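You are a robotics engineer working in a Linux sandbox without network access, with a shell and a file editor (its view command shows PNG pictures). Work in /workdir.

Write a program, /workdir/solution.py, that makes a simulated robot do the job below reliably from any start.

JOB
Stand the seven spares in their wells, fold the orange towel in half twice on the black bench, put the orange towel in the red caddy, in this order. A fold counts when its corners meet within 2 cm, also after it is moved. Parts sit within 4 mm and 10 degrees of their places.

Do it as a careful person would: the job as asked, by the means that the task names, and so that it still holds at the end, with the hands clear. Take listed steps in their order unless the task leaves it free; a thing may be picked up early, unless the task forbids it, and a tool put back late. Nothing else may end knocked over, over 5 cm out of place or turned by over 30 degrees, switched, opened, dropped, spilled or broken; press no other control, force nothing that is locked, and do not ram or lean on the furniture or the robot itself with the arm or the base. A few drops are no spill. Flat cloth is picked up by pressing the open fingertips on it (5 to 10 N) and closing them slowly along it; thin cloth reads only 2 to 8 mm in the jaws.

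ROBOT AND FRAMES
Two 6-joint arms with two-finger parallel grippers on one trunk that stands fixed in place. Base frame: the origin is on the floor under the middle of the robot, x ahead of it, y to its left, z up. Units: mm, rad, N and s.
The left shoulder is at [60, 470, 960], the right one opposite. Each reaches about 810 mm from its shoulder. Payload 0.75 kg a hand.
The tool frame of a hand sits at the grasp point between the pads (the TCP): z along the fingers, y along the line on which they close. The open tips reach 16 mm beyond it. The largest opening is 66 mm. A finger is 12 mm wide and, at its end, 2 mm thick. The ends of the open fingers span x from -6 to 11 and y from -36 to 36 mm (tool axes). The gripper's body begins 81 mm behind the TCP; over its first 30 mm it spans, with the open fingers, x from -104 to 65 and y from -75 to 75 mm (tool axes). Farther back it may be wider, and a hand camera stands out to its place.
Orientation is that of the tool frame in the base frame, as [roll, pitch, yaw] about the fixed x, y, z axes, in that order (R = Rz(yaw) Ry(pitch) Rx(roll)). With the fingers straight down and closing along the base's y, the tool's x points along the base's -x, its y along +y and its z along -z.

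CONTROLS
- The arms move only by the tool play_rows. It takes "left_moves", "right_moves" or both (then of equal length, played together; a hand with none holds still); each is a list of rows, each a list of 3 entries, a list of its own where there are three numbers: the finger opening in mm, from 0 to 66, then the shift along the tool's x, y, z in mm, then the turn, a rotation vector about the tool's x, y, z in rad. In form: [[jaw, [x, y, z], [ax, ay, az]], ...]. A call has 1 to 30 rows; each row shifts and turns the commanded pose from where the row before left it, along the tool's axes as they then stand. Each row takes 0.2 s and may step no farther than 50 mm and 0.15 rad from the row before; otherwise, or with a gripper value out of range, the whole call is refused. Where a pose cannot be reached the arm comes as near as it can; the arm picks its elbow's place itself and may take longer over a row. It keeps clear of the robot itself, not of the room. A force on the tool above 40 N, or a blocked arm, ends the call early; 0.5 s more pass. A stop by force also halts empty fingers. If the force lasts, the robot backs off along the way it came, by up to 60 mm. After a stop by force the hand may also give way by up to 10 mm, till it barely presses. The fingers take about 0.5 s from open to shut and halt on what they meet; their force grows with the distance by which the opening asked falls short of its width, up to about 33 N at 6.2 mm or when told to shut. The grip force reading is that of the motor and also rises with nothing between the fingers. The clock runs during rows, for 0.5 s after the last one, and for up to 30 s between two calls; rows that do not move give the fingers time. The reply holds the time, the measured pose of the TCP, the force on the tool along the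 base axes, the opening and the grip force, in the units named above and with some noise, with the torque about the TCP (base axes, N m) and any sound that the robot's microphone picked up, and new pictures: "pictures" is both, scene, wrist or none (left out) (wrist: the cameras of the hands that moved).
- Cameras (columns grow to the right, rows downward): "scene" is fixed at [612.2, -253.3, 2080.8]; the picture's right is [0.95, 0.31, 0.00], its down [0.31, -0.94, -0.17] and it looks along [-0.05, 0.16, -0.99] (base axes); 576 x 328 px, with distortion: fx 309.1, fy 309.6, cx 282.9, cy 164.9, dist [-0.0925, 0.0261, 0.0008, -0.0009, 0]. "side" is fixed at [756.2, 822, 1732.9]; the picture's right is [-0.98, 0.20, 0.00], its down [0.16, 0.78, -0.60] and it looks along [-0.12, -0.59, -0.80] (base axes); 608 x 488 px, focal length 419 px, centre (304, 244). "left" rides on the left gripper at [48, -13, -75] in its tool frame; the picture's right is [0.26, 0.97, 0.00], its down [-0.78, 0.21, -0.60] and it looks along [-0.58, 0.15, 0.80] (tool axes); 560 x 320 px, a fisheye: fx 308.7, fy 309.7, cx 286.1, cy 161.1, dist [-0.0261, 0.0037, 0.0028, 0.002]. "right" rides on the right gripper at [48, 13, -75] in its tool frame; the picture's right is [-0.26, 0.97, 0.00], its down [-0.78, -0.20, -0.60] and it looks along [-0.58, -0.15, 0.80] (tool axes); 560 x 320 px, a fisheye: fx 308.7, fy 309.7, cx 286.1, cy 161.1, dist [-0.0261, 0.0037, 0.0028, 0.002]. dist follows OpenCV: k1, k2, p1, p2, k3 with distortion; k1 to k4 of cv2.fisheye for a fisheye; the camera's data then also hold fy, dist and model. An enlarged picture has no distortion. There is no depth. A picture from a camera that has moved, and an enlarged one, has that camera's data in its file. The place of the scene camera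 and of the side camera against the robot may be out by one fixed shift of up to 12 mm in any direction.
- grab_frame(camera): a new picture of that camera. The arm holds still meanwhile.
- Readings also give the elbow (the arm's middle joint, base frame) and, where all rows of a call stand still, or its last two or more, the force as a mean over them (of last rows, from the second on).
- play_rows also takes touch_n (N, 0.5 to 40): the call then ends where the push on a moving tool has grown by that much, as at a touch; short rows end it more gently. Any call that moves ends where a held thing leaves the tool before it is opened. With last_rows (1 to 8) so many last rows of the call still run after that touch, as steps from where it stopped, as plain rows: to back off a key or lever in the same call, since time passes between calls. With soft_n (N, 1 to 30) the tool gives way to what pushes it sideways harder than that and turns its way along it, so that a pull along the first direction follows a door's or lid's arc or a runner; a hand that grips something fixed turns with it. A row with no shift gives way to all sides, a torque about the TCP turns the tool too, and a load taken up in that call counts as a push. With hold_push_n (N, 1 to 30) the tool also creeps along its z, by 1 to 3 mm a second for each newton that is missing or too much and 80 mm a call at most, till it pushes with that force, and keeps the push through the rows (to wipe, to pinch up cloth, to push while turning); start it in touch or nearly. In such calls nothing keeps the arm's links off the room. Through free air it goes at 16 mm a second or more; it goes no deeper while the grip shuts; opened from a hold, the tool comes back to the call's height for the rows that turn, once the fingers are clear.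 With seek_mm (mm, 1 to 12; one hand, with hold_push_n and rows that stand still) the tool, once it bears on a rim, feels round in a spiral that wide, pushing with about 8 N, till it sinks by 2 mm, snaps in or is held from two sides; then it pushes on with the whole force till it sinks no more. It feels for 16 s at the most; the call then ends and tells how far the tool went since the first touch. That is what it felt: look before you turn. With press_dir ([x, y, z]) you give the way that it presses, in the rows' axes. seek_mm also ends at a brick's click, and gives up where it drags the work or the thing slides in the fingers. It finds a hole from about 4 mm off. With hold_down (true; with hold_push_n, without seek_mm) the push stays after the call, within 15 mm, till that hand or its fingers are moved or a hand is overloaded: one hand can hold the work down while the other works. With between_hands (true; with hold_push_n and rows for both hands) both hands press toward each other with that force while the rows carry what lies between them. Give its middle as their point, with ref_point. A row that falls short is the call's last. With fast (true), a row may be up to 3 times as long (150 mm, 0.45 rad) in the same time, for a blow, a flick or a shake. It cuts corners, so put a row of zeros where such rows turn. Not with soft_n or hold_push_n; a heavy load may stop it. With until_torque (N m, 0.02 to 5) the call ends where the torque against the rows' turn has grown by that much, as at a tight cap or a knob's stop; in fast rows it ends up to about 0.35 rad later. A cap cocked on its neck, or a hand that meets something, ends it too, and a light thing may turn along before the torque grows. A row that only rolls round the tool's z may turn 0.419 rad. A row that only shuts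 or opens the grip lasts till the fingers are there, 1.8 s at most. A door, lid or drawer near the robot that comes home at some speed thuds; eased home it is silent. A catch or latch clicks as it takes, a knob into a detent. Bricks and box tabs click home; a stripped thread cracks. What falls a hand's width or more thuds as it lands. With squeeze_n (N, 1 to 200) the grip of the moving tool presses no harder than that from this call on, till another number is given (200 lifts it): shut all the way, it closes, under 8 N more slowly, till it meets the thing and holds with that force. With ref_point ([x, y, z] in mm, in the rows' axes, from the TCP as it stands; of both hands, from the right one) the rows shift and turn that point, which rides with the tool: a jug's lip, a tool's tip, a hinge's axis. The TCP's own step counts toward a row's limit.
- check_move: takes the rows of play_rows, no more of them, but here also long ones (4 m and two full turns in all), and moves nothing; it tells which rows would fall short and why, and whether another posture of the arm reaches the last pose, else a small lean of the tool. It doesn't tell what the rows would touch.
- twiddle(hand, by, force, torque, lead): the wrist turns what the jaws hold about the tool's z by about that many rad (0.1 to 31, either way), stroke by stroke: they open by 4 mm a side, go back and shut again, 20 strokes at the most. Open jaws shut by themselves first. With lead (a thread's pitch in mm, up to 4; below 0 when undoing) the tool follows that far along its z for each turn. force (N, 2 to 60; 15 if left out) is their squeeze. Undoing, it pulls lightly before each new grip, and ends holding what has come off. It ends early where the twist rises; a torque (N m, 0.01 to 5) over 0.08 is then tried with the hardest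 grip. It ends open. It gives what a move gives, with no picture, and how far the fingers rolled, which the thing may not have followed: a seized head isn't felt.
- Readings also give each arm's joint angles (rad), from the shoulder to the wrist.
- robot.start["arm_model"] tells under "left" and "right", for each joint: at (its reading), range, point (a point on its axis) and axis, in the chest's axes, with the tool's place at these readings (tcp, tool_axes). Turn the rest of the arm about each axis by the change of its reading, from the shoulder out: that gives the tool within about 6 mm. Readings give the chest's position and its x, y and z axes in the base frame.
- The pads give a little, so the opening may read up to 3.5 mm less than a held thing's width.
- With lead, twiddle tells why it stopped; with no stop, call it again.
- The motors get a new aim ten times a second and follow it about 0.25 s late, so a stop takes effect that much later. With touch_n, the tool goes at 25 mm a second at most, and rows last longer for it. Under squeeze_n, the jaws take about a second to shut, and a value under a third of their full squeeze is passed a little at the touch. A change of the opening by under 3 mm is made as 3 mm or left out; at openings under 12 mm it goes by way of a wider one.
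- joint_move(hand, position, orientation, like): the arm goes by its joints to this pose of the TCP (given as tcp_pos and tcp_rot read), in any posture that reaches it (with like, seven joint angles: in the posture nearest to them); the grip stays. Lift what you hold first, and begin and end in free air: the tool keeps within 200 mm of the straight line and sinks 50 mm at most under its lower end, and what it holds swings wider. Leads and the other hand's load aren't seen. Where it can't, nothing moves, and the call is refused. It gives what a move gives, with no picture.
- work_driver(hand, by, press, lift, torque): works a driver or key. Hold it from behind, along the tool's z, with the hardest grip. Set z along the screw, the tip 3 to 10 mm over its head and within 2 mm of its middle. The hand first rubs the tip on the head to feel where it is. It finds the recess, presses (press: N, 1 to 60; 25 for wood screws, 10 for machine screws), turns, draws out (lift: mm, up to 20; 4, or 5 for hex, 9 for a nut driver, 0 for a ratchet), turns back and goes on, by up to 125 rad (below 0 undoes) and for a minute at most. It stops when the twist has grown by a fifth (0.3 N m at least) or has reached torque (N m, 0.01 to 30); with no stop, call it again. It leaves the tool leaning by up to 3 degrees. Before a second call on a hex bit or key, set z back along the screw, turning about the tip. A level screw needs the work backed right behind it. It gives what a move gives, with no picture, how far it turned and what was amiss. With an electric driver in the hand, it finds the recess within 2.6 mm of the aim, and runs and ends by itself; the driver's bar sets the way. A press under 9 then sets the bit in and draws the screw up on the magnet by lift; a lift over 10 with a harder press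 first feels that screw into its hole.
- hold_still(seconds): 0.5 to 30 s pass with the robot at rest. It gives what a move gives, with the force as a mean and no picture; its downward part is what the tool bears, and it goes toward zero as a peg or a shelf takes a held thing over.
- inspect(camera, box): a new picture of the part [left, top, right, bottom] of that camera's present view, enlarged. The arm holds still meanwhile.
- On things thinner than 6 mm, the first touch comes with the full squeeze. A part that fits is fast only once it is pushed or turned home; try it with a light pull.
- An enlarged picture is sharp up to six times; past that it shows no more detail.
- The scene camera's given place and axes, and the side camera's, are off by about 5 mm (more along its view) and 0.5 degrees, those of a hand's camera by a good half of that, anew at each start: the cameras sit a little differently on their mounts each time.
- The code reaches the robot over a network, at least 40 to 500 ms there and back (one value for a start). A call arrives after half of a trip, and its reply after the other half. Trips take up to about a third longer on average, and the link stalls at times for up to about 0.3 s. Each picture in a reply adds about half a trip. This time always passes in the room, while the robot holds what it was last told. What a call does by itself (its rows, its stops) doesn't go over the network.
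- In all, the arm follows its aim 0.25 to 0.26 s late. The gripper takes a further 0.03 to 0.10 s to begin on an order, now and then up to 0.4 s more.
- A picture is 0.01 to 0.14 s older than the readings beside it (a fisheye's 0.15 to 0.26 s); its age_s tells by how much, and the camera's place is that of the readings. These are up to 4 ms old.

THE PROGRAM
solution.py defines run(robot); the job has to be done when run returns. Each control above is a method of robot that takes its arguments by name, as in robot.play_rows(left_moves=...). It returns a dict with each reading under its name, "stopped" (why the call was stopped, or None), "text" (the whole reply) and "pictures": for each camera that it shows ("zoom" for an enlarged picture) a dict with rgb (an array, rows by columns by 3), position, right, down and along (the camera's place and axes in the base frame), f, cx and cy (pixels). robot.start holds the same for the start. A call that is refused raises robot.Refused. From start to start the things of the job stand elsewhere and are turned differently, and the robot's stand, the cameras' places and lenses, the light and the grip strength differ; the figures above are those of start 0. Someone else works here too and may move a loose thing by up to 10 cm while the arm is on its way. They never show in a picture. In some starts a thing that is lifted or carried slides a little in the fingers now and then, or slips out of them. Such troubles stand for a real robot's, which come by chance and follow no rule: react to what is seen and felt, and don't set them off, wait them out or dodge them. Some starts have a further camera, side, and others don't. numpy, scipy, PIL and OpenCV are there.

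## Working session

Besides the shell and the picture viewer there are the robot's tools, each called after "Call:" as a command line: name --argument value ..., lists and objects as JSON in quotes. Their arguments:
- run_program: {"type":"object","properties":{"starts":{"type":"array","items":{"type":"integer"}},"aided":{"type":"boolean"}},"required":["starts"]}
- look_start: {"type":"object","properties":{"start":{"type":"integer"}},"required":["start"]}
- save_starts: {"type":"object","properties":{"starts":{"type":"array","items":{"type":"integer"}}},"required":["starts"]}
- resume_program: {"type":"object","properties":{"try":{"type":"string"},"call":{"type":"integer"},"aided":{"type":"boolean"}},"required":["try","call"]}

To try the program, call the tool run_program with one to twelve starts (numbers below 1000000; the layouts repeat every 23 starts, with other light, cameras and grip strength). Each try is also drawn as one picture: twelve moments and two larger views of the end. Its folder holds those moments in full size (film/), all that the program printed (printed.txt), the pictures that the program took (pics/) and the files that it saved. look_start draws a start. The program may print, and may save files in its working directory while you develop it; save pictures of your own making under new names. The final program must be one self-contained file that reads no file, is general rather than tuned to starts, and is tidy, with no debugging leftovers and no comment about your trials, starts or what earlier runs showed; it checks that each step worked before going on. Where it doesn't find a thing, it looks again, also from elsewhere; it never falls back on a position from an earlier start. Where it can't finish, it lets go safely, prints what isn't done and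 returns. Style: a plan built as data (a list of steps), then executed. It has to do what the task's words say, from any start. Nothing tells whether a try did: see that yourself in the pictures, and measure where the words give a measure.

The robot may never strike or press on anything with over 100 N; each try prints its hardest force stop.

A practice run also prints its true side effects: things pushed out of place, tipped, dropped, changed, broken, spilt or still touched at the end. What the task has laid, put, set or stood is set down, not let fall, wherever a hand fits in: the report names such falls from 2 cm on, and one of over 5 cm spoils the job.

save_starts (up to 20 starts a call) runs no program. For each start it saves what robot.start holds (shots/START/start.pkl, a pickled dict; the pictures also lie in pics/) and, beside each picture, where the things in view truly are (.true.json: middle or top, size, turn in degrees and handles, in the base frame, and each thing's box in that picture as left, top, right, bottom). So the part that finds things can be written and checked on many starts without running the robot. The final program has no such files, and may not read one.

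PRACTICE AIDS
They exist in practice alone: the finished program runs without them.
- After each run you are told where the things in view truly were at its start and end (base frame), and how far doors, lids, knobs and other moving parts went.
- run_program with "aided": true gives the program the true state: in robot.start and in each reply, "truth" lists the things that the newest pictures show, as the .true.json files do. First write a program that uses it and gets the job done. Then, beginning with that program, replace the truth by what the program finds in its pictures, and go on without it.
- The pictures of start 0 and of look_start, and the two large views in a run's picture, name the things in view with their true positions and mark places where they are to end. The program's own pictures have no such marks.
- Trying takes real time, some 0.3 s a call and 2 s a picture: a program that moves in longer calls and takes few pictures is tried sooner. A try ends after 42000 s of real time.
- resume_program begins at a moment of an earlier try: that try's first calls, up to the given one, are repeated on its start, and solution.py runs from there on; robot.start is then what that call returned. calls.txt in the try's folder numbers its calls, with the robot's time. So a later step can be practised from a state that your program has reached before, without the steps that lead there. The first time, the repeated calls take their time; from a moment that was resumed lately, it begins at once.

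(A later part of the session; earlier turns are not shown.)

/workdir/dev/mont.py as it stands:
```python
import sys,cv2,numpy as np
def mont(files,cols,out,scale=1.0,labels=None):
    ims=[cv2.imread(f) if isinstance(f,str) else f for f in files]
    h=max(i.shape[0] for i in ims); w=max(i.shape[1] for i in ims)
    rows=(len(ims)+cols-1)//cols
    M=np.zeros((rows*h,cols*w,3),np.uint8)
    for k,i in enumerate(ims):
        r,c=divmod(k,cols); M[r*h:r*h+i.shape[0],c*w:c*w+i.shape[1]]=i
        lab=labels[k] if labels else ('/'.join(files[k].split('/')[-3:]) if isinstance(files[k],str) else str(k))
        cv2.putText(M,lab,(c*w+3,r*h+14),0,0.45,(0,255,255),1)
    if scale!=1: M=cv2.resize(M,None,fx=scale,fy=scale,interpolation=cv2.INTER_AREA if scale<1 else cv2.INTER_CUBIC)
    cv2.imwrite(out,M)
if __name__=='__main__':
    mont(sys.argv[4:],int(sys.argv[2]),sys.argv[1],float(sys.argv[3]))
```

```bash
cd /workdir && cat src/60_survey.py src/70_rig.py src/80_scene.py
```

```text
# ---------------------------------------------------------------- calibration

def carried(lever):
    """Maps a nudge about one point to the same motion about a point that lies lever away."""
    shift = np.eye(6)
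    shift[:3, 3:] = np.cross(np.eye(3), lever).T
    return shift


def in_axes(R):
    return np.kron(np.eye(2), R)


class Survey:
    """Joint least-squares estimate of the joints' offsets, the cameras' mounts, the bench's height and the landmarks."""

    JITTER = np.diag([0.35, 0.35, 0.35, 0.002, 0.002, 0.002]) ** 2

    def __init__(self, links):
        self.links, self.blocks, self.sightings = links, {}, []
        self.mean, self.sigma, self.x = np.zeros(0), np.zeros(0), np.zeros(0)
        self.spread = np.zeros((0, 0))
        for hand in links:
            self.declare(("joints", hand), np.zeros(6), [0.02, 0.02, 0.02, 0.05, 0.04, 0.05])
            self.declare(("base", hand), np.zeros(3), [3.0, 3.0, 2.0])
            self.declare(("mount", hand), np.zeros(6), [2.5, 2.5, 3.0, 0.006, 0.006, 0.006])
        self.declare(("mount", "scene"), np.zeros(6), [9, 9, 14, 0.01, 0.01, 0.01])

    def declare(self, key, mean, sigma):
        self.blocks[key] = slice(len(self.x), len(self.x) + len(mean))
        self.mean, self.x = np.append(self.mean, mean), np.append(self.x, mean)
        self.sigma = np.append(self.sigma, sigma)
        self.spread = block_diag(self.spread, np.diag(np.square(sigma)))

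    def __getitem__(self, key):
        return self.x[self.blocks[key]]

    @property
    def bench(self):
        return float(self["bench"][0])

    def new_landmark(self, pose, sigma=30.0):
        """Registers a thing that stands on the bench and returns its key."""
        if "bench" not in self.blocks:
            self.declare("bench", [pose.p[2]], [60.0])
        key = ("landmark", len(self.blocks))
        self.declare(key, [pose.p[0], pose.p[1], heading(pose.R[:, 0])], [sigma, sigma, 0.2])
        return key

    def landmark(self, key):
        x, y, angle = self[key]
        return Pose([x, y, self.bench], about_z(angle))

    def camera(self, source):
        """The true pose of the camera that took a picture, and how the unknowns nudge it."""
        name, q, given = source
        mount = given.nudged(self["mount", name])
        if q is None:
            return mount, {("mount", name): np.eye(6)}
        q = q + self["joints", name]
        tool = self.links[name].forward(q)
        pose = tool * mount
        return pose.shifted(self["base", name]), {("mount", name): in_axes(tool.R), ("base", name): np.eye(6, 3),
                                                  ("joints", name): self.links[name].jacobian(q, pose.p)}

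    def slope(self, source, point, key=None):
        """How the unknowns nudge a thing at this point against the camera."""
        camera, nudges = self.camera(source)
        slope = np.zeros((6, len(self.x)))
        for block, nudge in nudges.items():
            slope[:, self.blocks[block]] = -carried(point - camera.p) @ nudge
        slope[2, self.blocks["bench"]] = 1
        if key:
            slope[[0, 1, 5], self.blocks[key]] = np.eye(3)
        return slope

    def jitter(self, view, point):
        shift = carried(point - view.pose.p)
        return shift @ self.JITTER @ shift.T * (0.1 if view.source[1] is None else 1.0)

    def freedom(self, view, point, key=None, extra=None):
        """How far from its expected pose a thing may appear in this picture."""
        slope = self.slope(view.source, point, key)
        spread = 2 * (slope @ self.spread @ slope.T + self.jitter(view, point))
        return np.linalg.cholesky(spread if extra is None else spread + extra @ extra.T)

    def add(self, key, fit):
        """Takes in a sighting of a landmark and solves anew."""
        view, to_camera = fit.view, in_axes(fit.view.pose.R.T)
        soften = np.linalg.inv(np.eye(6) + fit.firmness @ self.jitter(view, fit.pose.p))
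        self.sightings.append((key, view.source, view.pose.inverse() * fit.pose,
                               to_camera @ soften @ fit.firmness @ to_camera.T, to_camera @ soften @ fit.push))
        self.solve()
        self.refresh(view)

    def refresh(self, view):
        view.pose = self.camera(view.source)[0]
        return view

    def withdraw(self, view):
        """Forgets what was seen in this picture."""
        self.sightings = [sighting for sighting in self.sightings if sighting[1] is not view.source]
        self.solve()

    def solve(self):
        for _ in range(6):
            if self.improve() < 0.02:
                break

    def improve(self):
        normal, push = np.diag(self.sigma ** -2.0), (self.mean - self.x) / self.sigma ** 2
        for sighting in self.sightings:
            key, source, seen, firmness, pull = sighting
            camera, thing = self.camera(source)[0], self.landmark(key)
            slope = in_axes(camera.R.T) @ self.slope(source, thing.p, key)
            pull = pull - firmness @ (camera.inverse() * thing).minus(seen)
            misfit = pull @ np.linalg.solve(firmness + np.diag([1e-3] * 3 + [10.0] * 3), pull)
            weight = 1.0 if sighting is self.sightings[-1] else 1 / (1 + misfit / 30)
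            normal += weight * slope.T @ firmness @ slope
            push += weight * slope.T @ pull
        self.spread = np.linalg.inv(normal)
        step = self.spread @ push
        self.x = self.x + step
        return float(np.max(np.abs(step) / self.sigma))


# ---------------------------------------------------------------- moving and looking

HANDS = ("left", "right")
OPEN = 66.0
FINGERS_DOWN = np.diag([-1.0, 1.0, -1.0])


class Unfinished(Exception):
    """A step can't be completed."""


class Mishap(Exception):
    """A move went otherwise than planned; the step may be tried again after a new look."""


def hand_axes(facing, lean=(0.0, 0.0, 0.0)):
    """Fingers down with the camera looking along the heading facing, then leaned so that the tips swing along lean."""
    return turn(np.cross(lean, UP)) @ about_z(facing) @ FINGERS_DOWN


class Arm:
    """One arm's state. Poses are true ones, save aim, which is the pose last commanded."""

    def __init__(self, name, link, survey):
        self.name, self.link, self.survey = name, link, survey
        self.jaw, self.aim, self.trim = OPEN, None, np.zeros(6)
        self.least_width = None  # the opening under which what it holds is lost
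        self.sag = np.array([0.011, 0.055, 0.009])
        self.doubt = np.diag([0, 0, 0, 0, 0, 0, 0.003, 0.015, 0.002]) ** 2

    def read(self, reply):
        self.read_pose = Pose(reply[self.name + "_tcp_pos"],
                              Rotation.from_euler("xyz", reply[self.name + "_tcp_rot"]).as_matrix())
        self.q = self.link.inverse(self.read_pose)
        self.width = reply[self.name + "_width"]
        self.force = np.array(reply.get(self.name + "_mean force", reply[self.name + "_contact_force"]))

    @property
    def offsets(self):
        return self.survey["joints", self.name]

    @property
    def pose(self):
        return self.link.forward(self.q + self.offsets).shifted(self.survey["base", self.name])

    def joints_for(self, pose):
        """What the joints read when the tool truly stands at this pose."""
        return self.link.inverse(pose.shifted(-self.survey["base", self.name])) - self.offsets

    def loads(self, q):
        """How far each of the sag's terms lets the joints hang below their command."""
        loads = np.zeros((6, 3))
        loads[1, :2] = 1.0, length((self.link.chain(q)[1][4] - self.link.shoulder)[:2]) / 1000 - 0.4
        loads[2, 2] = math.sin(q[1] + q[2])
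        return loads

    def stiction(self, q):
        """By how much each joint trails its command, in rad; the shoulder's friction grows with its load."""
        return np.array([4, max(11 + 30 * self.loads(q)[1, 1], 6), 5, 1.5, 1.5, 3.5]) / 1000

    def droop(self, q):
        return self.loads(q) @ self.sag

    def command(self, pose):
        q = self.joints_for(pose)
        return q - self.droop(q)

    @property
    def goal(self):
        """The true pose that the present command asks for."""
        q = self.link.inverse(self.aim) - self.trim
        return self.link.forward(q + self.droop(q) + self.offsets).shifted(self.survey["base", self.name])

    def row(self, q, jaw):
        """The row that takes the command to these joint angles and this opening; None keeps either as it is."""
        step = np.zeros(6) if q is None else (self.aim.inverse() * self.link.forward(q)).minus(Pose())
        step /= max(1, length(step[:3]) / 49, length(step[3:]) / 0.145)
        self.aim = self.aim * Pose().nudged(step)
        if jaw is not None:
            self.jaw, self.least_width = float(np.clip(jaw, 0, OPEN)), None
        return [self.jaw, np.round(step[:3], 4).tolist(), np.round(step[3:], 6).tolist()]

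    def forget_aim(self):
        """Guesses the command from the readings, after the robot has changed it by itself."""
        self.aim, self.trim = self.link.forward(self.q - self.droop(self.q)), np.zeros(6)
        self.doubt = block_diag(np.diag([12, 12, 12, 0.025, 0.025, 0.025]) ** 2, self.doubt[6:, 6:])

    def learn_aim(self):
        """With the hand at rest in free air, corrects the command and the sag by the readings."""
        q = self.link.inverse(self.aim) - self.trim
        jacobian = self.link.jacobian(q)
        slope = np.column_stack([np.eye(6), jacobian @ self.loads(q)])
        noise = jacobian * (0.004 + 0.5 * (self.stiction(q) - np.abs(self.trim)))
        gain = self.doubt @ slope.T @ np.linalg.inv(slope @ self.doubt @ slope.T + noise @ noise.T)
        step = gain @ jacobian @ (self.q - q - self.droop(q))
        self.aim, self.sag = self.aim.nudged(step[:6]), self.sag + step[6:]
        self.doubt = self.doubt - gain @ slope @ self.doubt

    def bearing_down(self, force):
        """The options under which the hand keeps pushing straight down."""
        return {"hold_push_n": force, "press_dir": (-self.aim.R[2]).tolist()}

    def ease(self, *poses):
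        return min(self.link.ease(pose) for pose in poses)

    def radius(self, points):
        return np.linalg.norm((np.asarray(points) - self.link.shoulder)[..., :2], axis=-1)

    def outward(self, point):
        return unit(at_height(np.asarray(point) - self.link.shoulder, 0))

    def polar(self, pose):
        """A pose as bearing, radius and height round the waist, with the hand's lean and spin against that bearing."""
        away = pose.p - self.link.shoulder
        R = about_z(-heading(away)) @ pose.R
        axis = np.cross(-UP, R[:, 2])
        swing = unit(axis) * math.atan2(length(axis), -R[2, 2])
        return np.array([heading(away), length(away[:2]), pose.p[2], swing[0], swing[1],
                         heading(-(turn(-swing) @ R)[:, 0])])

    def from_polar(self, polar):
        bearing, radius, z, swing_x, swing_y, spin = polar
        return Pose(at_height(self.link.shoulder + radius * level(bearing), z),
                    about_z(bearing) @ turn([swing_x, swing_y, 0]) @ about_z(spin) @ FINGERS_DOWN)

    def line_to(self, *stops):
        poses = [self.goal, *stops]

        def path(s):
            leg = min(int(s * len(stops)), len(stops) - 1)
            return poses[leg].toward(poses[leg + 1], s * len(stops) - leg)
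        return path

    def swing_to(self, *stops):
        polars = np.array([self.polar(pose) for pose in (self.goal, *stops)])
        return lambda s: self.from_polar([np.interp(s * len(stops), range(len(polars)), part) for part in polars.T])

    def raised(self, pose, by):
        """The pose lifted, and drawn in as far as the arm's reach asks."""
        pose = pose.shifted(UP * by)
        wrist = pose.p - self.link.hand * pose.R[:, 2] - self.link.shoulder
        excess = length(wrist[:2]) - math.sqrt((self.link.span - 10) ** 2 - wrist[2] ** 2)
        return pose.shifted(-max(excess, 0) * unit(at_height(wrist, 0)))

    def rest_pose(self):
        """Folded over the robot's own stand, out of the overhead camera's way."""
        return self.from_polar([-math.copysign(1.45, self.link.shoulder[1]), 230, self.link.shoulder[2] + 70, 0, 0, 0])


class Rig:
    """The robot's controls, in calibrated terms."""

    def __init__(self, robot):
        self.robot, start = robot, robot.start
        links = {hand: Linkage(start["arm_model"][hand], start["chest position"]) for hand in HANDS}
        self.survey = Survey(links)
        self.arms = [Arm(hand, links[hand], self.survey) for hand in HANDS]
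        self.lenses = {name: View(picture) for name, picture in start["pictures"].items()}
        self.read(start)
        for arm in self.arms:
            arm.forget_aim()
            arm.mount = arm.read_pose.inverse() * self.lenses[arm.name].pose

    def read(self, reply):
        self.reply = reply
        for arm in self.arms:
            arm.read(reply)

    def play(self, commands, jaws=None, **options):
        """Plays lists of joint commands, one list per arm, with a list of openings for all."""
        first, count = 0, len(next(iter(commands.values())))
        jaws = [None] * count if jaws is None else jaws
        while first < count:
            part = slice(first, first + 30)
            moves = {arm.name + "_moves": list(map(arm.row, joints[part], jaws[part])) for arm, joints in commands.items()}
            self.read(self.robot.play_rows(**moves, **options))
            stopped = self.reply["stopped"]
            if "hold_push_n" not in options and any(length(arm.goal.p - arm.pose.p) > 50 for arm in commands):
                stopped = stopped or "the arm did not follow"
            if stopped:
                note("STOPPED", stopped[:90], [arm.width for arm in commands])
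            for arm in commands:
                if stopped or "hold_push_n" in options or "out of reach" in self.reply["text"]:
                    arm.forget_aim()
            for arm in commands:
                if arm.least_width and arm.width < arm.least_width:
                    arm.least_width = None
                    raise Mishap(f"the {arm.name} hand lost its hold")
            if stopped and "held thing" not in stopped:
                raise Mishap(stopped)
            first += int(re.search(r"row (\d+)", stopped + " row 30")[1]) if stopped else 30

    def follow(self, paths, speed=200.0, rest=1, touching=False, **options):
        """Moves arms together along paths, each a function from 0..1 to true poses, easing in and out."""
        marks = np.linspace(0, 1, 41)
        cost = np.full(40, 1e-6)
        for path in paths.values():
            poses = [path(s) for s in marks]
            steps = np.array([b.minus(a) for a, b in zip(poses, poses[1:])])
            cost = np.maximum.reduce([cost, np.linalg.norm(steps[:, :3], axis=1) / (0.2 * speed),
                                      np.linalg.norm(steps[:, 3:], axis=1) / min(0.125, speed / 1000)])
        total = np.append(0, np.cumsum(cost))
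        count = int(math.ceil(total[-1])) + 2
        pace = np.minimum(1, np.minimum(np.arange(count) + 1, count - np.arange(count)) / 3)
        stations = np.interp(np.cumsum(pace) / pace.sum() * total[-1], total, marks)
        commands = {}
        for arm, path in paths.items():
            before, commands[arm] = arm.command(path(0)), []
            for s in stations:
                q = arm.command(path(s))
                slack = arm.stiction(q)
                arm.trim, before = np.clip(arm.trim + 300 * slack * (q - before), -slack, slack), q
                commands[arm].append(q + arm.trim)
            commands[arm] += commands[arm][-1:] * rest
        self.play(commands, **options)
        if not touching:
            for arm in paths:
                arm.learn_aim()

    def line(self, arm, pose, speed=120.0, **options):
        self.follow({arm: arm.line_to(pose)}, speed, **options)

    def lines(self, routes, speed=90.0, **options):
        self.follow({arm: arm.line_to(*poses) for arm, poses in routes.items()}, speed, **options)

    def swing(self, arm, pose, speed=210.0, **options):
        self.follow({arm: arm.swing_to(pose)}, speed, **options)

    def settle(self, goals, within=1.5, tries=4):
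        """Corrects the commands till each arm stands at its goal."""
        for _ in range(tries):
            errors = {arm: goal.minus(arm.pose) for arm, goal in goals.items()}
            paths = {arm: arm.line_to(arm.goal.nudged(0.8 * error)) for arm, error in errors.items()
                     if length(error * [1, 1, 0.5, 40, 40, 40]) > within}
            if not paths:
                return
            self.follow(paths, 60.0)

    def grip(self, arms, jaw, rows=3, **options):
        self.play({arm: [None] * rows for arm in arms}, [jaw] * rows, **options)

    def press(self, arm, force, rows):
        """Lets the hand creep straight down till it pushes with this force."""
        self.play({arm: [None] * rows}, **arm.bearing_down(force))

    def park(self, *arms):
        """Draws arms up and in, then round to their rest."""
        paths = {}
        for arm in arms:
            rest = arm.rest_pose()
            if length(arm.pose.p - rest.p) > 40:
                paths[arm] = arm.swing_to(arm.from_polar([arm.polar(arm.goal)[0], *arm.polar(rest)[1:]]), rest)
        if paths:
            self.follow(paths, 210.0, rest=0)

    def calibrated(self, view, arm):
        """Gives a picture its camera's true pose and, for a hand's camera, the fingers' shade."""
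        view.source = (arm.name, arm.q, arm.mount) if arm else ("scene", None, self.lenses["scene"].pose)
        self.survey.refresh(view)
        if arm:
            view.hidden = finger_shade(view, arm.pose.inverse() * view.pose, arm.width, 2.5)
        return view

    def look(self, arm=None):
        """A new picture from an arm's camera, or from the overhead one."""
        name = arm.name if arm else "scene"
        reply = self.robot.grab_frame(camera=name)
        return self.with_pose(View(reply["pictures"][name]), arm)

    def with_pose(self, view, arm):
        if arm:
            arm.q = arm.link.inverse(view.pose * arm.mount.inverse())
        return self.calibrated(view, arm)

    def enlarged(self, middle, half, arm=None):
        name = arm.name if arm else "scene"
        size = self.lenses[name].size
        middle = np.clip(middle, 0, size)
        box = np.concatenate([np.maximum(middle - half, 0), np.minimum(middle + half, size)])
        reply = self.robot.inspect(camera=name, box=[int(round(v)) for v in box])
        return self.with_pose(View(reply["pictures"]["zoom"]), arm)

    def zoom(self, points, arm=None, margin=15.0):
        """An enlarged picture that takes in these points."""
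        wide = self.calibrated(copy.copy(self.lenses[arm.name if arm else "scene"]), arm)
        pixels = wide.pixels(np.atleast_2d(points))
        pad = margin * wide.focal[0] / length(np.mean(np.atleast_2d(points), axis=0) - wide.pose.p)
        half = np.maximum(np.ptp(pixels, axis=0) / 2 + pad, wide.size / 12)
        return self.enlarged((pixels.min(axis=0) + pixels.max(axis=0)) / 2, half, arm)

    def overview(self, points):
        """A sharp overhead picture of these points, stitched from enlarged tiles."""
        wide = self.calibrated(copy.copy(self.lenses["scene"]), None)
        pixels = np.clip(wide.pixels(points), 0, wide.size)
        half, rim = wide.size / [12, 8.6], 5
        counts = np.ceil((np.ptp(pixels, axis=0) + 1) / (2 * (half - rim)))
        low = (pixels.min(axis=0) + pixels.max(axis=0)) / 2 - counts * (half - rim)
        tiles = np.unique((pixels - low) // (2 * (half - rim)), axis=0)
        return stitched([self.enlarged(low + (2 * tile + 1) * (half - rim), half) for tile in tiles])


# ---------------------------------------------------------------- the workplace

class Workplace:
    """What is known of the bench and the things on it."""

    def __init__(self, robot):
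        self.rig = Rig(robot)
        self.survey, self.arms = self.rig.survey, self.rig.arms
        self.caddy_key = self.top = self.towel = self.roughness = None
        self.spares, self.seated, self.handled = {}, set(), set()
        self.misses, self.bad_spots = [], []
        self.hop = self.held = None

    @property
    def bench(self):
        return self.survey.bench

    @property
    def caddy(self):
        return self.survey.landmark(self.caddy_key)


def caddy_corners(pose):
    return pose(np.column_stack([CORNER_SIGNS * CADDY_HALF, np.full(4, CADDY_RIM / 2)]))


def find_caddy(work):
    """Finds the caddy, and by it the bench's height, from overhead."""
    rig = work.rig
    for _ in range(3):
        rig.park(*rig.arms)
        for rough in spot_caddy(rig.look())[:3]:
            view = rig.zoom(caddy_corners(rough), margin=30)
            ray = np.append(unit(rough.p - view.pose.p), np.zeros(3))
            fit = fit_caddy(view, rough, np.column_stack([loose(6, 6, 0, 0.01, 0.03), 40 * ray]))
            if fit.score > 0.45 - 0.02 * len(work.seated):
                work.caddy_key = work.survey.new_landmark(fit.pose)
                work.survey.add(work.caddy_key, fit)
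                return
    raise Unfinished("the red caddy was not found")


def check_caddy(work):
    """Looks from overhead whether the caddy is still in its place, and finds it anew if not."""
    work.rig.park(*work.rig.arms)
    fit = Fit(work.rig.zoom(caddy_corners(work.caddy), margin=30), caddy_edges, work.caddy, loose(3, 3, spin=0.01))
    if fit.score < 0.25 or fit.strain > 1.5:
        note("caddy moved", fit.score, fit.strain)
        find_caddy(work)


def find_bench(work):
    """Finds the bench's top, which arms reach it, and the towel on it."""
    work.top = spot_bench(work.rig.look(), work.caddy)
    work.arms = [arm for arm in work.rig.arms if work.top.depth(arm.link.shoulder) > -600]
    find_towel(work)


def find_towel(work):
    """Finds the towel's outline from overhead, and how wrinkled it is where."""
    rig = work.rig
    for _ in range(3):
        rig.park(*rig.arms)
        work.top = Outline([at_height(corner, work.bench) for corner in work.top.corners])
        rough = spot_towel(rig.look(), work.top)
        if rough:
            view = rig.zoom(rough.corners, margin=60)
            work.towel = towel = spot_towel(view, work.top) or rough
            work.roughness = lambda points: roughness(view, towel, points)
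            tag(what="towel", corners=towel.corners)
            note("towel", towel.corners[:, :2].ravel(), towel.length, towel.widths, towel.misfit)
            return view
    raise Unfinished("the orange towel was not found")


def sight_caddy(work, view):
    """Fits the caddy in a picture and, where that works, improves the calibration by it."""
    fit = fit_caddy(view, work.caddy, work.survey.freedom(view, work.caddy.p, work.caddy_key))
    good = fit.score > 0.45 and fit.share > 0.12 and fit.strain < 6
    note("caddy", view.source[0], fit.score, fit.share, fit.strain, good)
    if good:
        work.survey.add(work.caddy_key, fit)
    return good


def aimed(arm, eye, target, roll=0.0):
    """The tool pose that puts the hand's camera at eye with the target showing between the fingertips."""
    sight = arm.mount.R @ unit([0.0, -0.2, 1.0])
    wanted = unit(target - eye)
    R = hand_axes(heading(wanted))
    axis = np.cross(R @ sight, wanted)
    R = turn(wanted * roll) @ turn(unit(axis) * math.asin(length(axis))) @ R
    return Pose(eye - R @ arm.mount.p, R)


def calibration_pose(work, arm, target, steepest):
    """The reachable view of a target that tells most about the arm, or else the one that looks down most steeply."""
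    survey, bearing = work.survey, heading(target - arm.link.shoulder)
    best = (-np.inf, None)
    for swing, radius, height, roll in itertools.product(
            (-0.9, -0.45, 0, 0.45, 0.9), (220, 330, 440, 540), (230, 320, 410), (-0.7, 0, 0.7)):
        eye = at_height(arm.link.shoulder + radius * level(bearing + swing), work.bench + height)
        pose = aimed(arm, eye, target, roll)
        steepness = height / length(target - eye)
        if arm.ease(pose) < 0.1 or steepness < 0.38 or not in_free_air(work, arm, pose):
            continue
        slope = survey.slope((arm.name, arm.link.inverse(pose), arm.mount), eye)[:, :survey.blocks["mount", "scene"].start]
        spread = slope @ survey.spread[:slope.shape[1], :slope.shape[1]] @ slope.T
        gain = np.linalg.slogdet(spread + survey.JITTER)[1] - length(target - eye) / 500
        best = max(best, (min(steepness, 0.85) - abs(roll) - abs(swing) if steepest else gain, pose), key=lambda b: b[0])
    return best[1]


def in_free_air(work, arm, pose):
    """Whether a hand at this pose is well clear of the bench's things, the robot's stand and the other arm's rest."""
    others = [other.rest_pose().p for other in work.rig.arms if other is not arm]
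    over_stand = pose.p[0] < 260 and abs(pose.p[1]) < 700
    return (pose.p[2] > work.bench + (200 if over_stand else 145) and length((pose.p - others[0])[:2]) > 330
            and length((pose.p - arm.link.shoulder)[:2]) > 200)


def calibrate(work, arm, count=6):
    """Looks at the caddy from several sides to learn the arm's joint offsets and its camera's mount."""
    rig, views = work.rig, []
    for attempt in range(count + 4):
        target = work.caddy([0, 60 - 7 * attempt, RACK_TOP])
        with contextlib.suppress(Mishap):
            rig.swing(arm, calibration_pose(work, arm, target, steepest=attempt == 0), rest=2)
        far = length(arm.pose.p - target) > 400
        view = rig.zoom(caddy_corners(work.caddy), arm, 40 if views else 90) if far else rig.look(arm)
        if sight_caddy(work, view):
            views.append(view)
        if len(views) == count:
            break
    if len(views) < 4:
        raise Mishap(f"the {arm.name} hand's camera can't make out the caddy")
    for view in views:
        work.survey.withdraw(view)
        sight_caddy(work, work.survey.refresh(view))


def calibrate_arms(work):
    check_caddy(work)
    for arm in sorted(work.arms, key=lambda arm: arm.radius(work.caddy.p)):
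        calibrate(work, arm)
        work.rig.park(arm)
```

```bash
cd /workdir && cat dev/x_base.py dev/y1.py dev/show.py; cat dev/lib.py dev/ed.py
```

```text
import pickle, time, os
LOG=[]
class Rec:
    def __init__(s,robot):
        s.r=robot; s.start=robot.start; s.last=robot.start; s.Refused=robot.Refused
        LOG.append(('start',{},s.strip(robot.start)))
    def strip(s,d):
        o=dict(d); o['pictures']={c:{k:(cv2.imencode('.png',v[...,::-1])[1] if k=='rgb' else v) for k,v in p.items()} for c,p in (d.get('pictures') or {}).items()}
        return o
    def __getattr__(s,n):
        f=getattr(s.r,n)
        def g(**k):
            t=time.time(); d=f(**k); o=s.strip(d); o['wall']=time.time()-t; LOG.append((n,k,o))
            if 'left_tcp_pos' in d: s.last=d
            return d
        return g
def save(): pickle.dump(LOG,open('log.pkl','wb'))
def tag(**k): LOG[-1][2].update(k)
def rpose(d,h): return Pose(d[h+'_tcp_pos'],Rotation.from_euler('xyz',d[h+'_tcp_rot']).as_matrix())
def xtool(yaw,tilt=0,side=0):
    return about_z(yaw)@turn([side,0,0])@turn([0,-tilt,0])@np.diag([-1.,1,-1])
def xrows(a,b,jaw,step=40,astep=0.12):
    w=turn_of(a.R.T@b.R)
    n=int(max(1,np.ceil(length(b.p-a.p)/step),np.ceil(length(w)/astep)))
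    out=[];R=a.R
    for i in range(n):
        out.append([float(jaw),(R.T@(b.p-a.p)/n).tolist(),(w/n).tolist()]); R=R@turn(w/n)
    return out
class X:
    def __init__(s,r,h): s.r=r; s.h=h; s.c=rpose(r.last,h); s.jaw=66
    def go(s,T,still=2,step=40,**k):
        rows=xrows(s.c,T,s.jaw,step)+[[s.jaw,[0,0,0],[0,0,0]]]*still
        while len(rows)>30: s.r.play_rows(**{s.h+'_moves':rows[:30]}); rows=rows[30:]
        d=s.r.play_rows(**{s.h+'_moves':rows},**k); s.c=T; tag(cmd=(s.h,T.p,T.R)); return d
    def jm(s,T):
        d=s.r.joint_move(hand=s.h,position=T.p.tolist(),orientation=Rotation.from_matrix(T.R).as_euler('xyz').tolist()); s.c=T; tag(cmd=(s.h,T.p,T.R)); return d
def xzoom(r,cam,view,P,rad):
    px=view.pixels(np.array(P,float)); h=rad*view.focal[0]/length(np.array(P)-view.pose.p)
    b=[px[0]-h,px[1]-h,px[0]+h,px[1]+h]
    b=[int(round(np.clip(v,0,m))) for v,m in zip(b,list(view.size)*2)]
    try: return r.inspect(camera=cam,box=b)
    except r.Refused as e: print('refused',b,e)
def truths(d): return {t['name']+('T' if 'top' in t else ''):t for t in d.get('truth',[])}
import warnings; warnings.filterwarnings("ignore",message="Gimbal")
def fmt(a):
    if isinstance(a,Pose): return fmt(a.p)+fmt(np.degrees(Rotation.from_matrix(a.R).as_euler('xyz')))
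    if isinstance(a,(float,np.floating)): return '%.2f'%a
    if isinstance(a,np.ndarray): return np.array2string(a,precision=1,suppress_small=True,max_line_width=200).replace('\n','')
    if isinstance(a,(list,tuple)): return '('+' '.join(fmt(x) for x in a)+')'
    return str(a)
def note(*a):
    n=sum(1 for x in LOG if x[0] not in('start','check_move'))
    NOTES.append('[%d] '%n+' '.join(fmt(x) for x in a))
NOTES=[]
def save():
    pickle.dump(LOG,open('log.pkl','wb')); open('notes.txt','w').write('\n'.join(NOTES)+'\n')
TN={'grease pot':'grease pot','descaler bottle':'small descaler bottle','thermostat carton':'yellow thermostat carton','drain valve':'drain valve','anode rod':'anode rod','sealant stick':'sealant stick','lamp carton':'blue lamp carton'}
def tspare(T,n):
    t=T[TN[n]]; return Pose(t['centre'][:2]+[t['foot_top_z'][0]],about_z(np.radians(t['yaw']+90)))
_wp=Rig.with_pose
def _wp2(self,view,arm):
    v=_wp(self,view,arm); tag(vpose=(v.pose.p,v.pose.R),arm=arm and arm.name,tool=arm and (arm.pose.p,arm.pose.R),width=arm and arm.width,bench=self.survey.bench if 'bench' in self.survey.blocks else None); return v
Rig.with_pose=_wp2
import types,io
class _P(pickle.Pickler):
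    def persistent_id(s,o):
        if isinstance(o,Rec): return 'ROBOT'
        if isinstance(o,(type,types.FunctionType)) and globals().get(o.__name__) is o: return o.__name__
def ncalls(): return BASE[0]+sum(1 for x in LOG if x[0] not in('start','check_move'))
BASE=[0]
def checkpoint(w,label=''):
    n=ncalls()
    with open(f'ck{n}.pkl','wb') as f: _P(f).dump(w)
    note('CHECKPOINT',n,label)
def restore(r,run,n):
    class U(pickle.Unpickler):
        def persistent_load(s,i): return r if i=='ROBOT' else globals()[i]
    w=U(open(f'/workdir/runs/{run}/ck{n}.pkl','rb')).load(); BASE[0]=n; return w
def note(*a): NOTES.append('[%d] '%ncalls()+' '.join(fmt(x) for x in a))
def show(w,p,rad=100):
    if globals().get('SHOW') and 'side' in w.rig.lenses: xzoom(w.rig.robot,'side',w.rig.lenses['side'],p,rad); tag(what='show')
_ft=find_towel
def find_towel(w):
    v=_ft(w); t=truths(LOG[-1][2]).get('orange towel')
    if t and (t['lies_open']<.94 or len(w.seated)==7):
        c=np.array(t['own_corners']); note('TRUE',(c-[0,0,w.bench]).astype(int).tolist(),t['lies_open'],'gaps',[round(length((c[i]-c[j])[:2])) for i,j in((0,1),(2,3),(1,2),(0,3),(0,2),(1,3))])
    return v
import traceback
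def run(robot):
    r=Rec(robot)
    try:
        first=0
        if globals().get('RESUME'):
            run_,n,first=RESUME(robot) if callable(RESUME) else RESUME; w=restore(r,run_,n)
        else: w=Workplace(r)
        for step in PLAN[first:globals().get('UPTO',99)]:
            t=time.time(); c=time.process_time(); note('STEP',step.what)
            try: carry_out(w,step)
            except Unfinished as e: note('UNFINISHED',e); print('UNFINISHED',step.what,e); break
            rough=w.roughness; w.roughness=None; checkpoint(w,'%.0fs'%(time.time()-t)); w.roughness=rough
    except Exception: note(traceback.format_exc()); print(traceback.format_exc()[-600:])
    finally: save()
from lib import *
run,s=sys.argv[1],sys.argv[2]; a=int(sys.argv[3]) if len(sys.argv)>3 else 0; b=int(sys.argv[4]) if len(sys.argv)>4 else 9999
mode=sys.argv[5] if len(sys.argv)>5 else 'show'
L=load(run,s); ims=[];lab=[]; n=-1
for nm,k,o in L:
    n+=nm!='check_move'
    if a<=n<=b and (mode!='show' or o.get('what')=='show'):
        for c,p in o['pictures'].items():
            cam=k.get('camera',c)
            if mode not in('show','all') and cam not in mode: continue
            im=dec(p)['rgb'][...,::-1]; f=min(400/im.shape[1],270/im.shape[0]); ims.append(cv2.resize(im,None,fx=f,fy=f,interpolation=cv2.INTER_AREA)); lab.append(f'{n} {cam}')
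print(len(ims),'wall',sum(o.get('wall',0) for _,_,o in L))
mont(ims[:24],4,'/workdir/view/a.png',labels=lab)
import glob,pickle,json,sys,os
sys.path.insert(0,'/workdir/dev')
for _f in sorted(glob.glob('/workdir/src/*.py')): exec(compile(open(_f).read(),_f,'exec'))
from mont import mont
np.set_printoptions(precision=2,suppress=True,linewidth=170)
def dec(p):
    p=dict(p)
    if p['rgb'].ndim<3: p['rgb']=cv2.imdecode(p['rgb'],1)[...,::-1]
    return p
def rundir(run,s=None): return glob.glob(f'/workdir/runs/{int(run):03d}_'+('*' if s is None else f'start{s}'))[0]
def load(run,s=None): return pickle.load(open(rundir(run,s)+'/log.pkl','rb'))
def wr(n,rgb): cv2.imwrite('/workdir/view/'+n,np.ascontiguousarray(rgb[...,::-1]) if rgb.ndim==3 else rgb)
def rpose(d,h): return Pose(d[h+'_tcp_pos'],Rotation.from_euler('xyz',d[h+'_tcp_rot']).as_matrix())
def truths(L):
    T={}
    for n,k,o in L[:6]:
        for t in o.get('truth',[]): T.setdefault(t['name']+('T' if 'top' in t else ''),t)
    return T
def tcaddy(T):
    c=T['red caddyT']; return Pose(c['top'],about_z(np.radians(c['yaw']+90)))*Pose([0,36,-4])
def draw(v,P,col=(0,255,0),im=None,sc=1):
    if im is None: im=cv2.resize(v.rgb[...,::-1],None,fx=sc,fy=sc,interpolation=cv2.INTER_CUBIC)
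    for p in v.pixels(P):
        q=np.round((p+.5)*sc-.5).astype(int)
        if 0<=q[0]<im.shape[1] and 0<=q[1]<im.shape[0]: im[q[1]:q[1]+1+(sc<2),q[0]:q[0]+1+(sc<2)]=col
    return im
def note(*a): print(*a)
TN={'grease pot':'grease pot','descaler bottle':'small descaler bottle','thermostat carton':'yellow thermostat carton','drain valve':'drain valve','anode rod':'anode rod','sealant stick':'sealant stick','lamp carton':'blue lamp carton'}
def tspare(T,n):
    t=T[TN[n]]; return Pose(t['centre'][:2]+[t['foot_top_z'][0]],about_z(np.radians(t['yaw']+90)))
def lview(o):
    v=View(dec(list(o['pictures'].values())[0])); v.pose=Pose(*o['vpose']); v.source=(o['arm'] or 'scene',None,None)
    if o['arm']: v.hidden=finger_shade(v,Pose(*o['tool']).inverse()*v.pose,o['width'],2.5)
    return v
def shot(s):
    T={}
    for c in('scene','side','left','right'):
        f=f'/workdir/shots/{s}/pics/000_{c}.true.json'
        if os.path.exists(f):
            for t in json.load(open(f))['things']: T.setdefault(t['name']+('T' if 'top' in t else ''),t)
    return pickle.load(open(f'/workdir/shots/{s}/start.pkl','rb')),T
D26=[23,25,26,28,30,31,33,35,36,38]
def otruth(o): return {t['name']+('T' if 'top' in t else ''):t for t in o.get('truth',[])}
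def gauge(L):
    """true frame -> program's frame, by the caddy"""
    C=[o for n,k,o in L if 'caddy' in o][0]['caddy']; T=truths(L); t=tcaddy(T); return Pose(C[0]-t.p)
def starts(run): return sorted(int(d.split('start')[-1]) for d in glob.glob(f'/workdir/runs/{int(run):03d}_*'))
def numbered(L):
    n=-1
    for nm,k,o in L:
        n+=nm!='check_move'; yield n,nm,k,o
def crop(v,P,size=160,im=None,pad=50):
    px=v.pixels(P); w=int(min(np.ptp(px,axis=0).max()+pad,400))
    return cv2.resize(cv2.getRectSubPix(v.rgb[...,::-1].copy() if im is None else im,(w,w),tuple(map(float,np.clip((px.max(0)+px.min(0))/2,0,v.size-1)))),(size,size),interpolation=cv2.INTER_AREA)
def mosaics(L):
    grp=[]
    for n,nm,k,o in numbered(L+[('end',{},{})]):
        if nm=='inspect' and k['camera']=='scene' and o.get('what') in(None,'tile') and o.get('bench'): grp.append(o)
        elif grp:
            T={}
            for g in grp: T.update(otruth(g))
            yield n-1,grp,T; grp=[]
def disc(c,r,step):
    g=np.arange(-r,r+.1,step); return c+np.array([(x,y,0) for x in g for y in g if x*x+y*y<=r*r])
def stance_of(t): return 'standing' if t['tilt']<20 else 'lying' if 70<t['tilt']<110 else 'upside down' if t['tilt']>160 else None
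def sub(f,a,b):
    f=find(f); s=open(f).read(); assert s.count(a)==1,(f,a[:80],s.count(a)); open(f,'w').write(s.replace(a,b))
def find(f):
    import glob
    return f if '/' in f else glob.glob('/workdir/src/'+f+'*')[0]
def swap(f,name,new):
    """replace top-level def/class, or 'Class.method'"""
    import ast
    f=find(f); s=open(f).read(); body=ast.parse(s).body
    for part in name.split('.'):
        node=[n for n in body if getattr(n,'name',None)==part][0]; body=node.body
    L=s.split('\n'); a=min([node.lineno]+[d.lineno for d in node.decorator_list])-1; b=node.end_lineno
    if not new:
        while b<len(L)-1 and not L[b].strip(): b+=1
    open(f,'w').write('\n'.join(L[:a]+(new.rstrip('\n').lstrip('\n').split('\n') if new else [])+L[b:]))
```

```bash
cd /workdir/dev && python3 show.py 032 57 0 9 all
```

```text
5 wall 25.783339738845825
```

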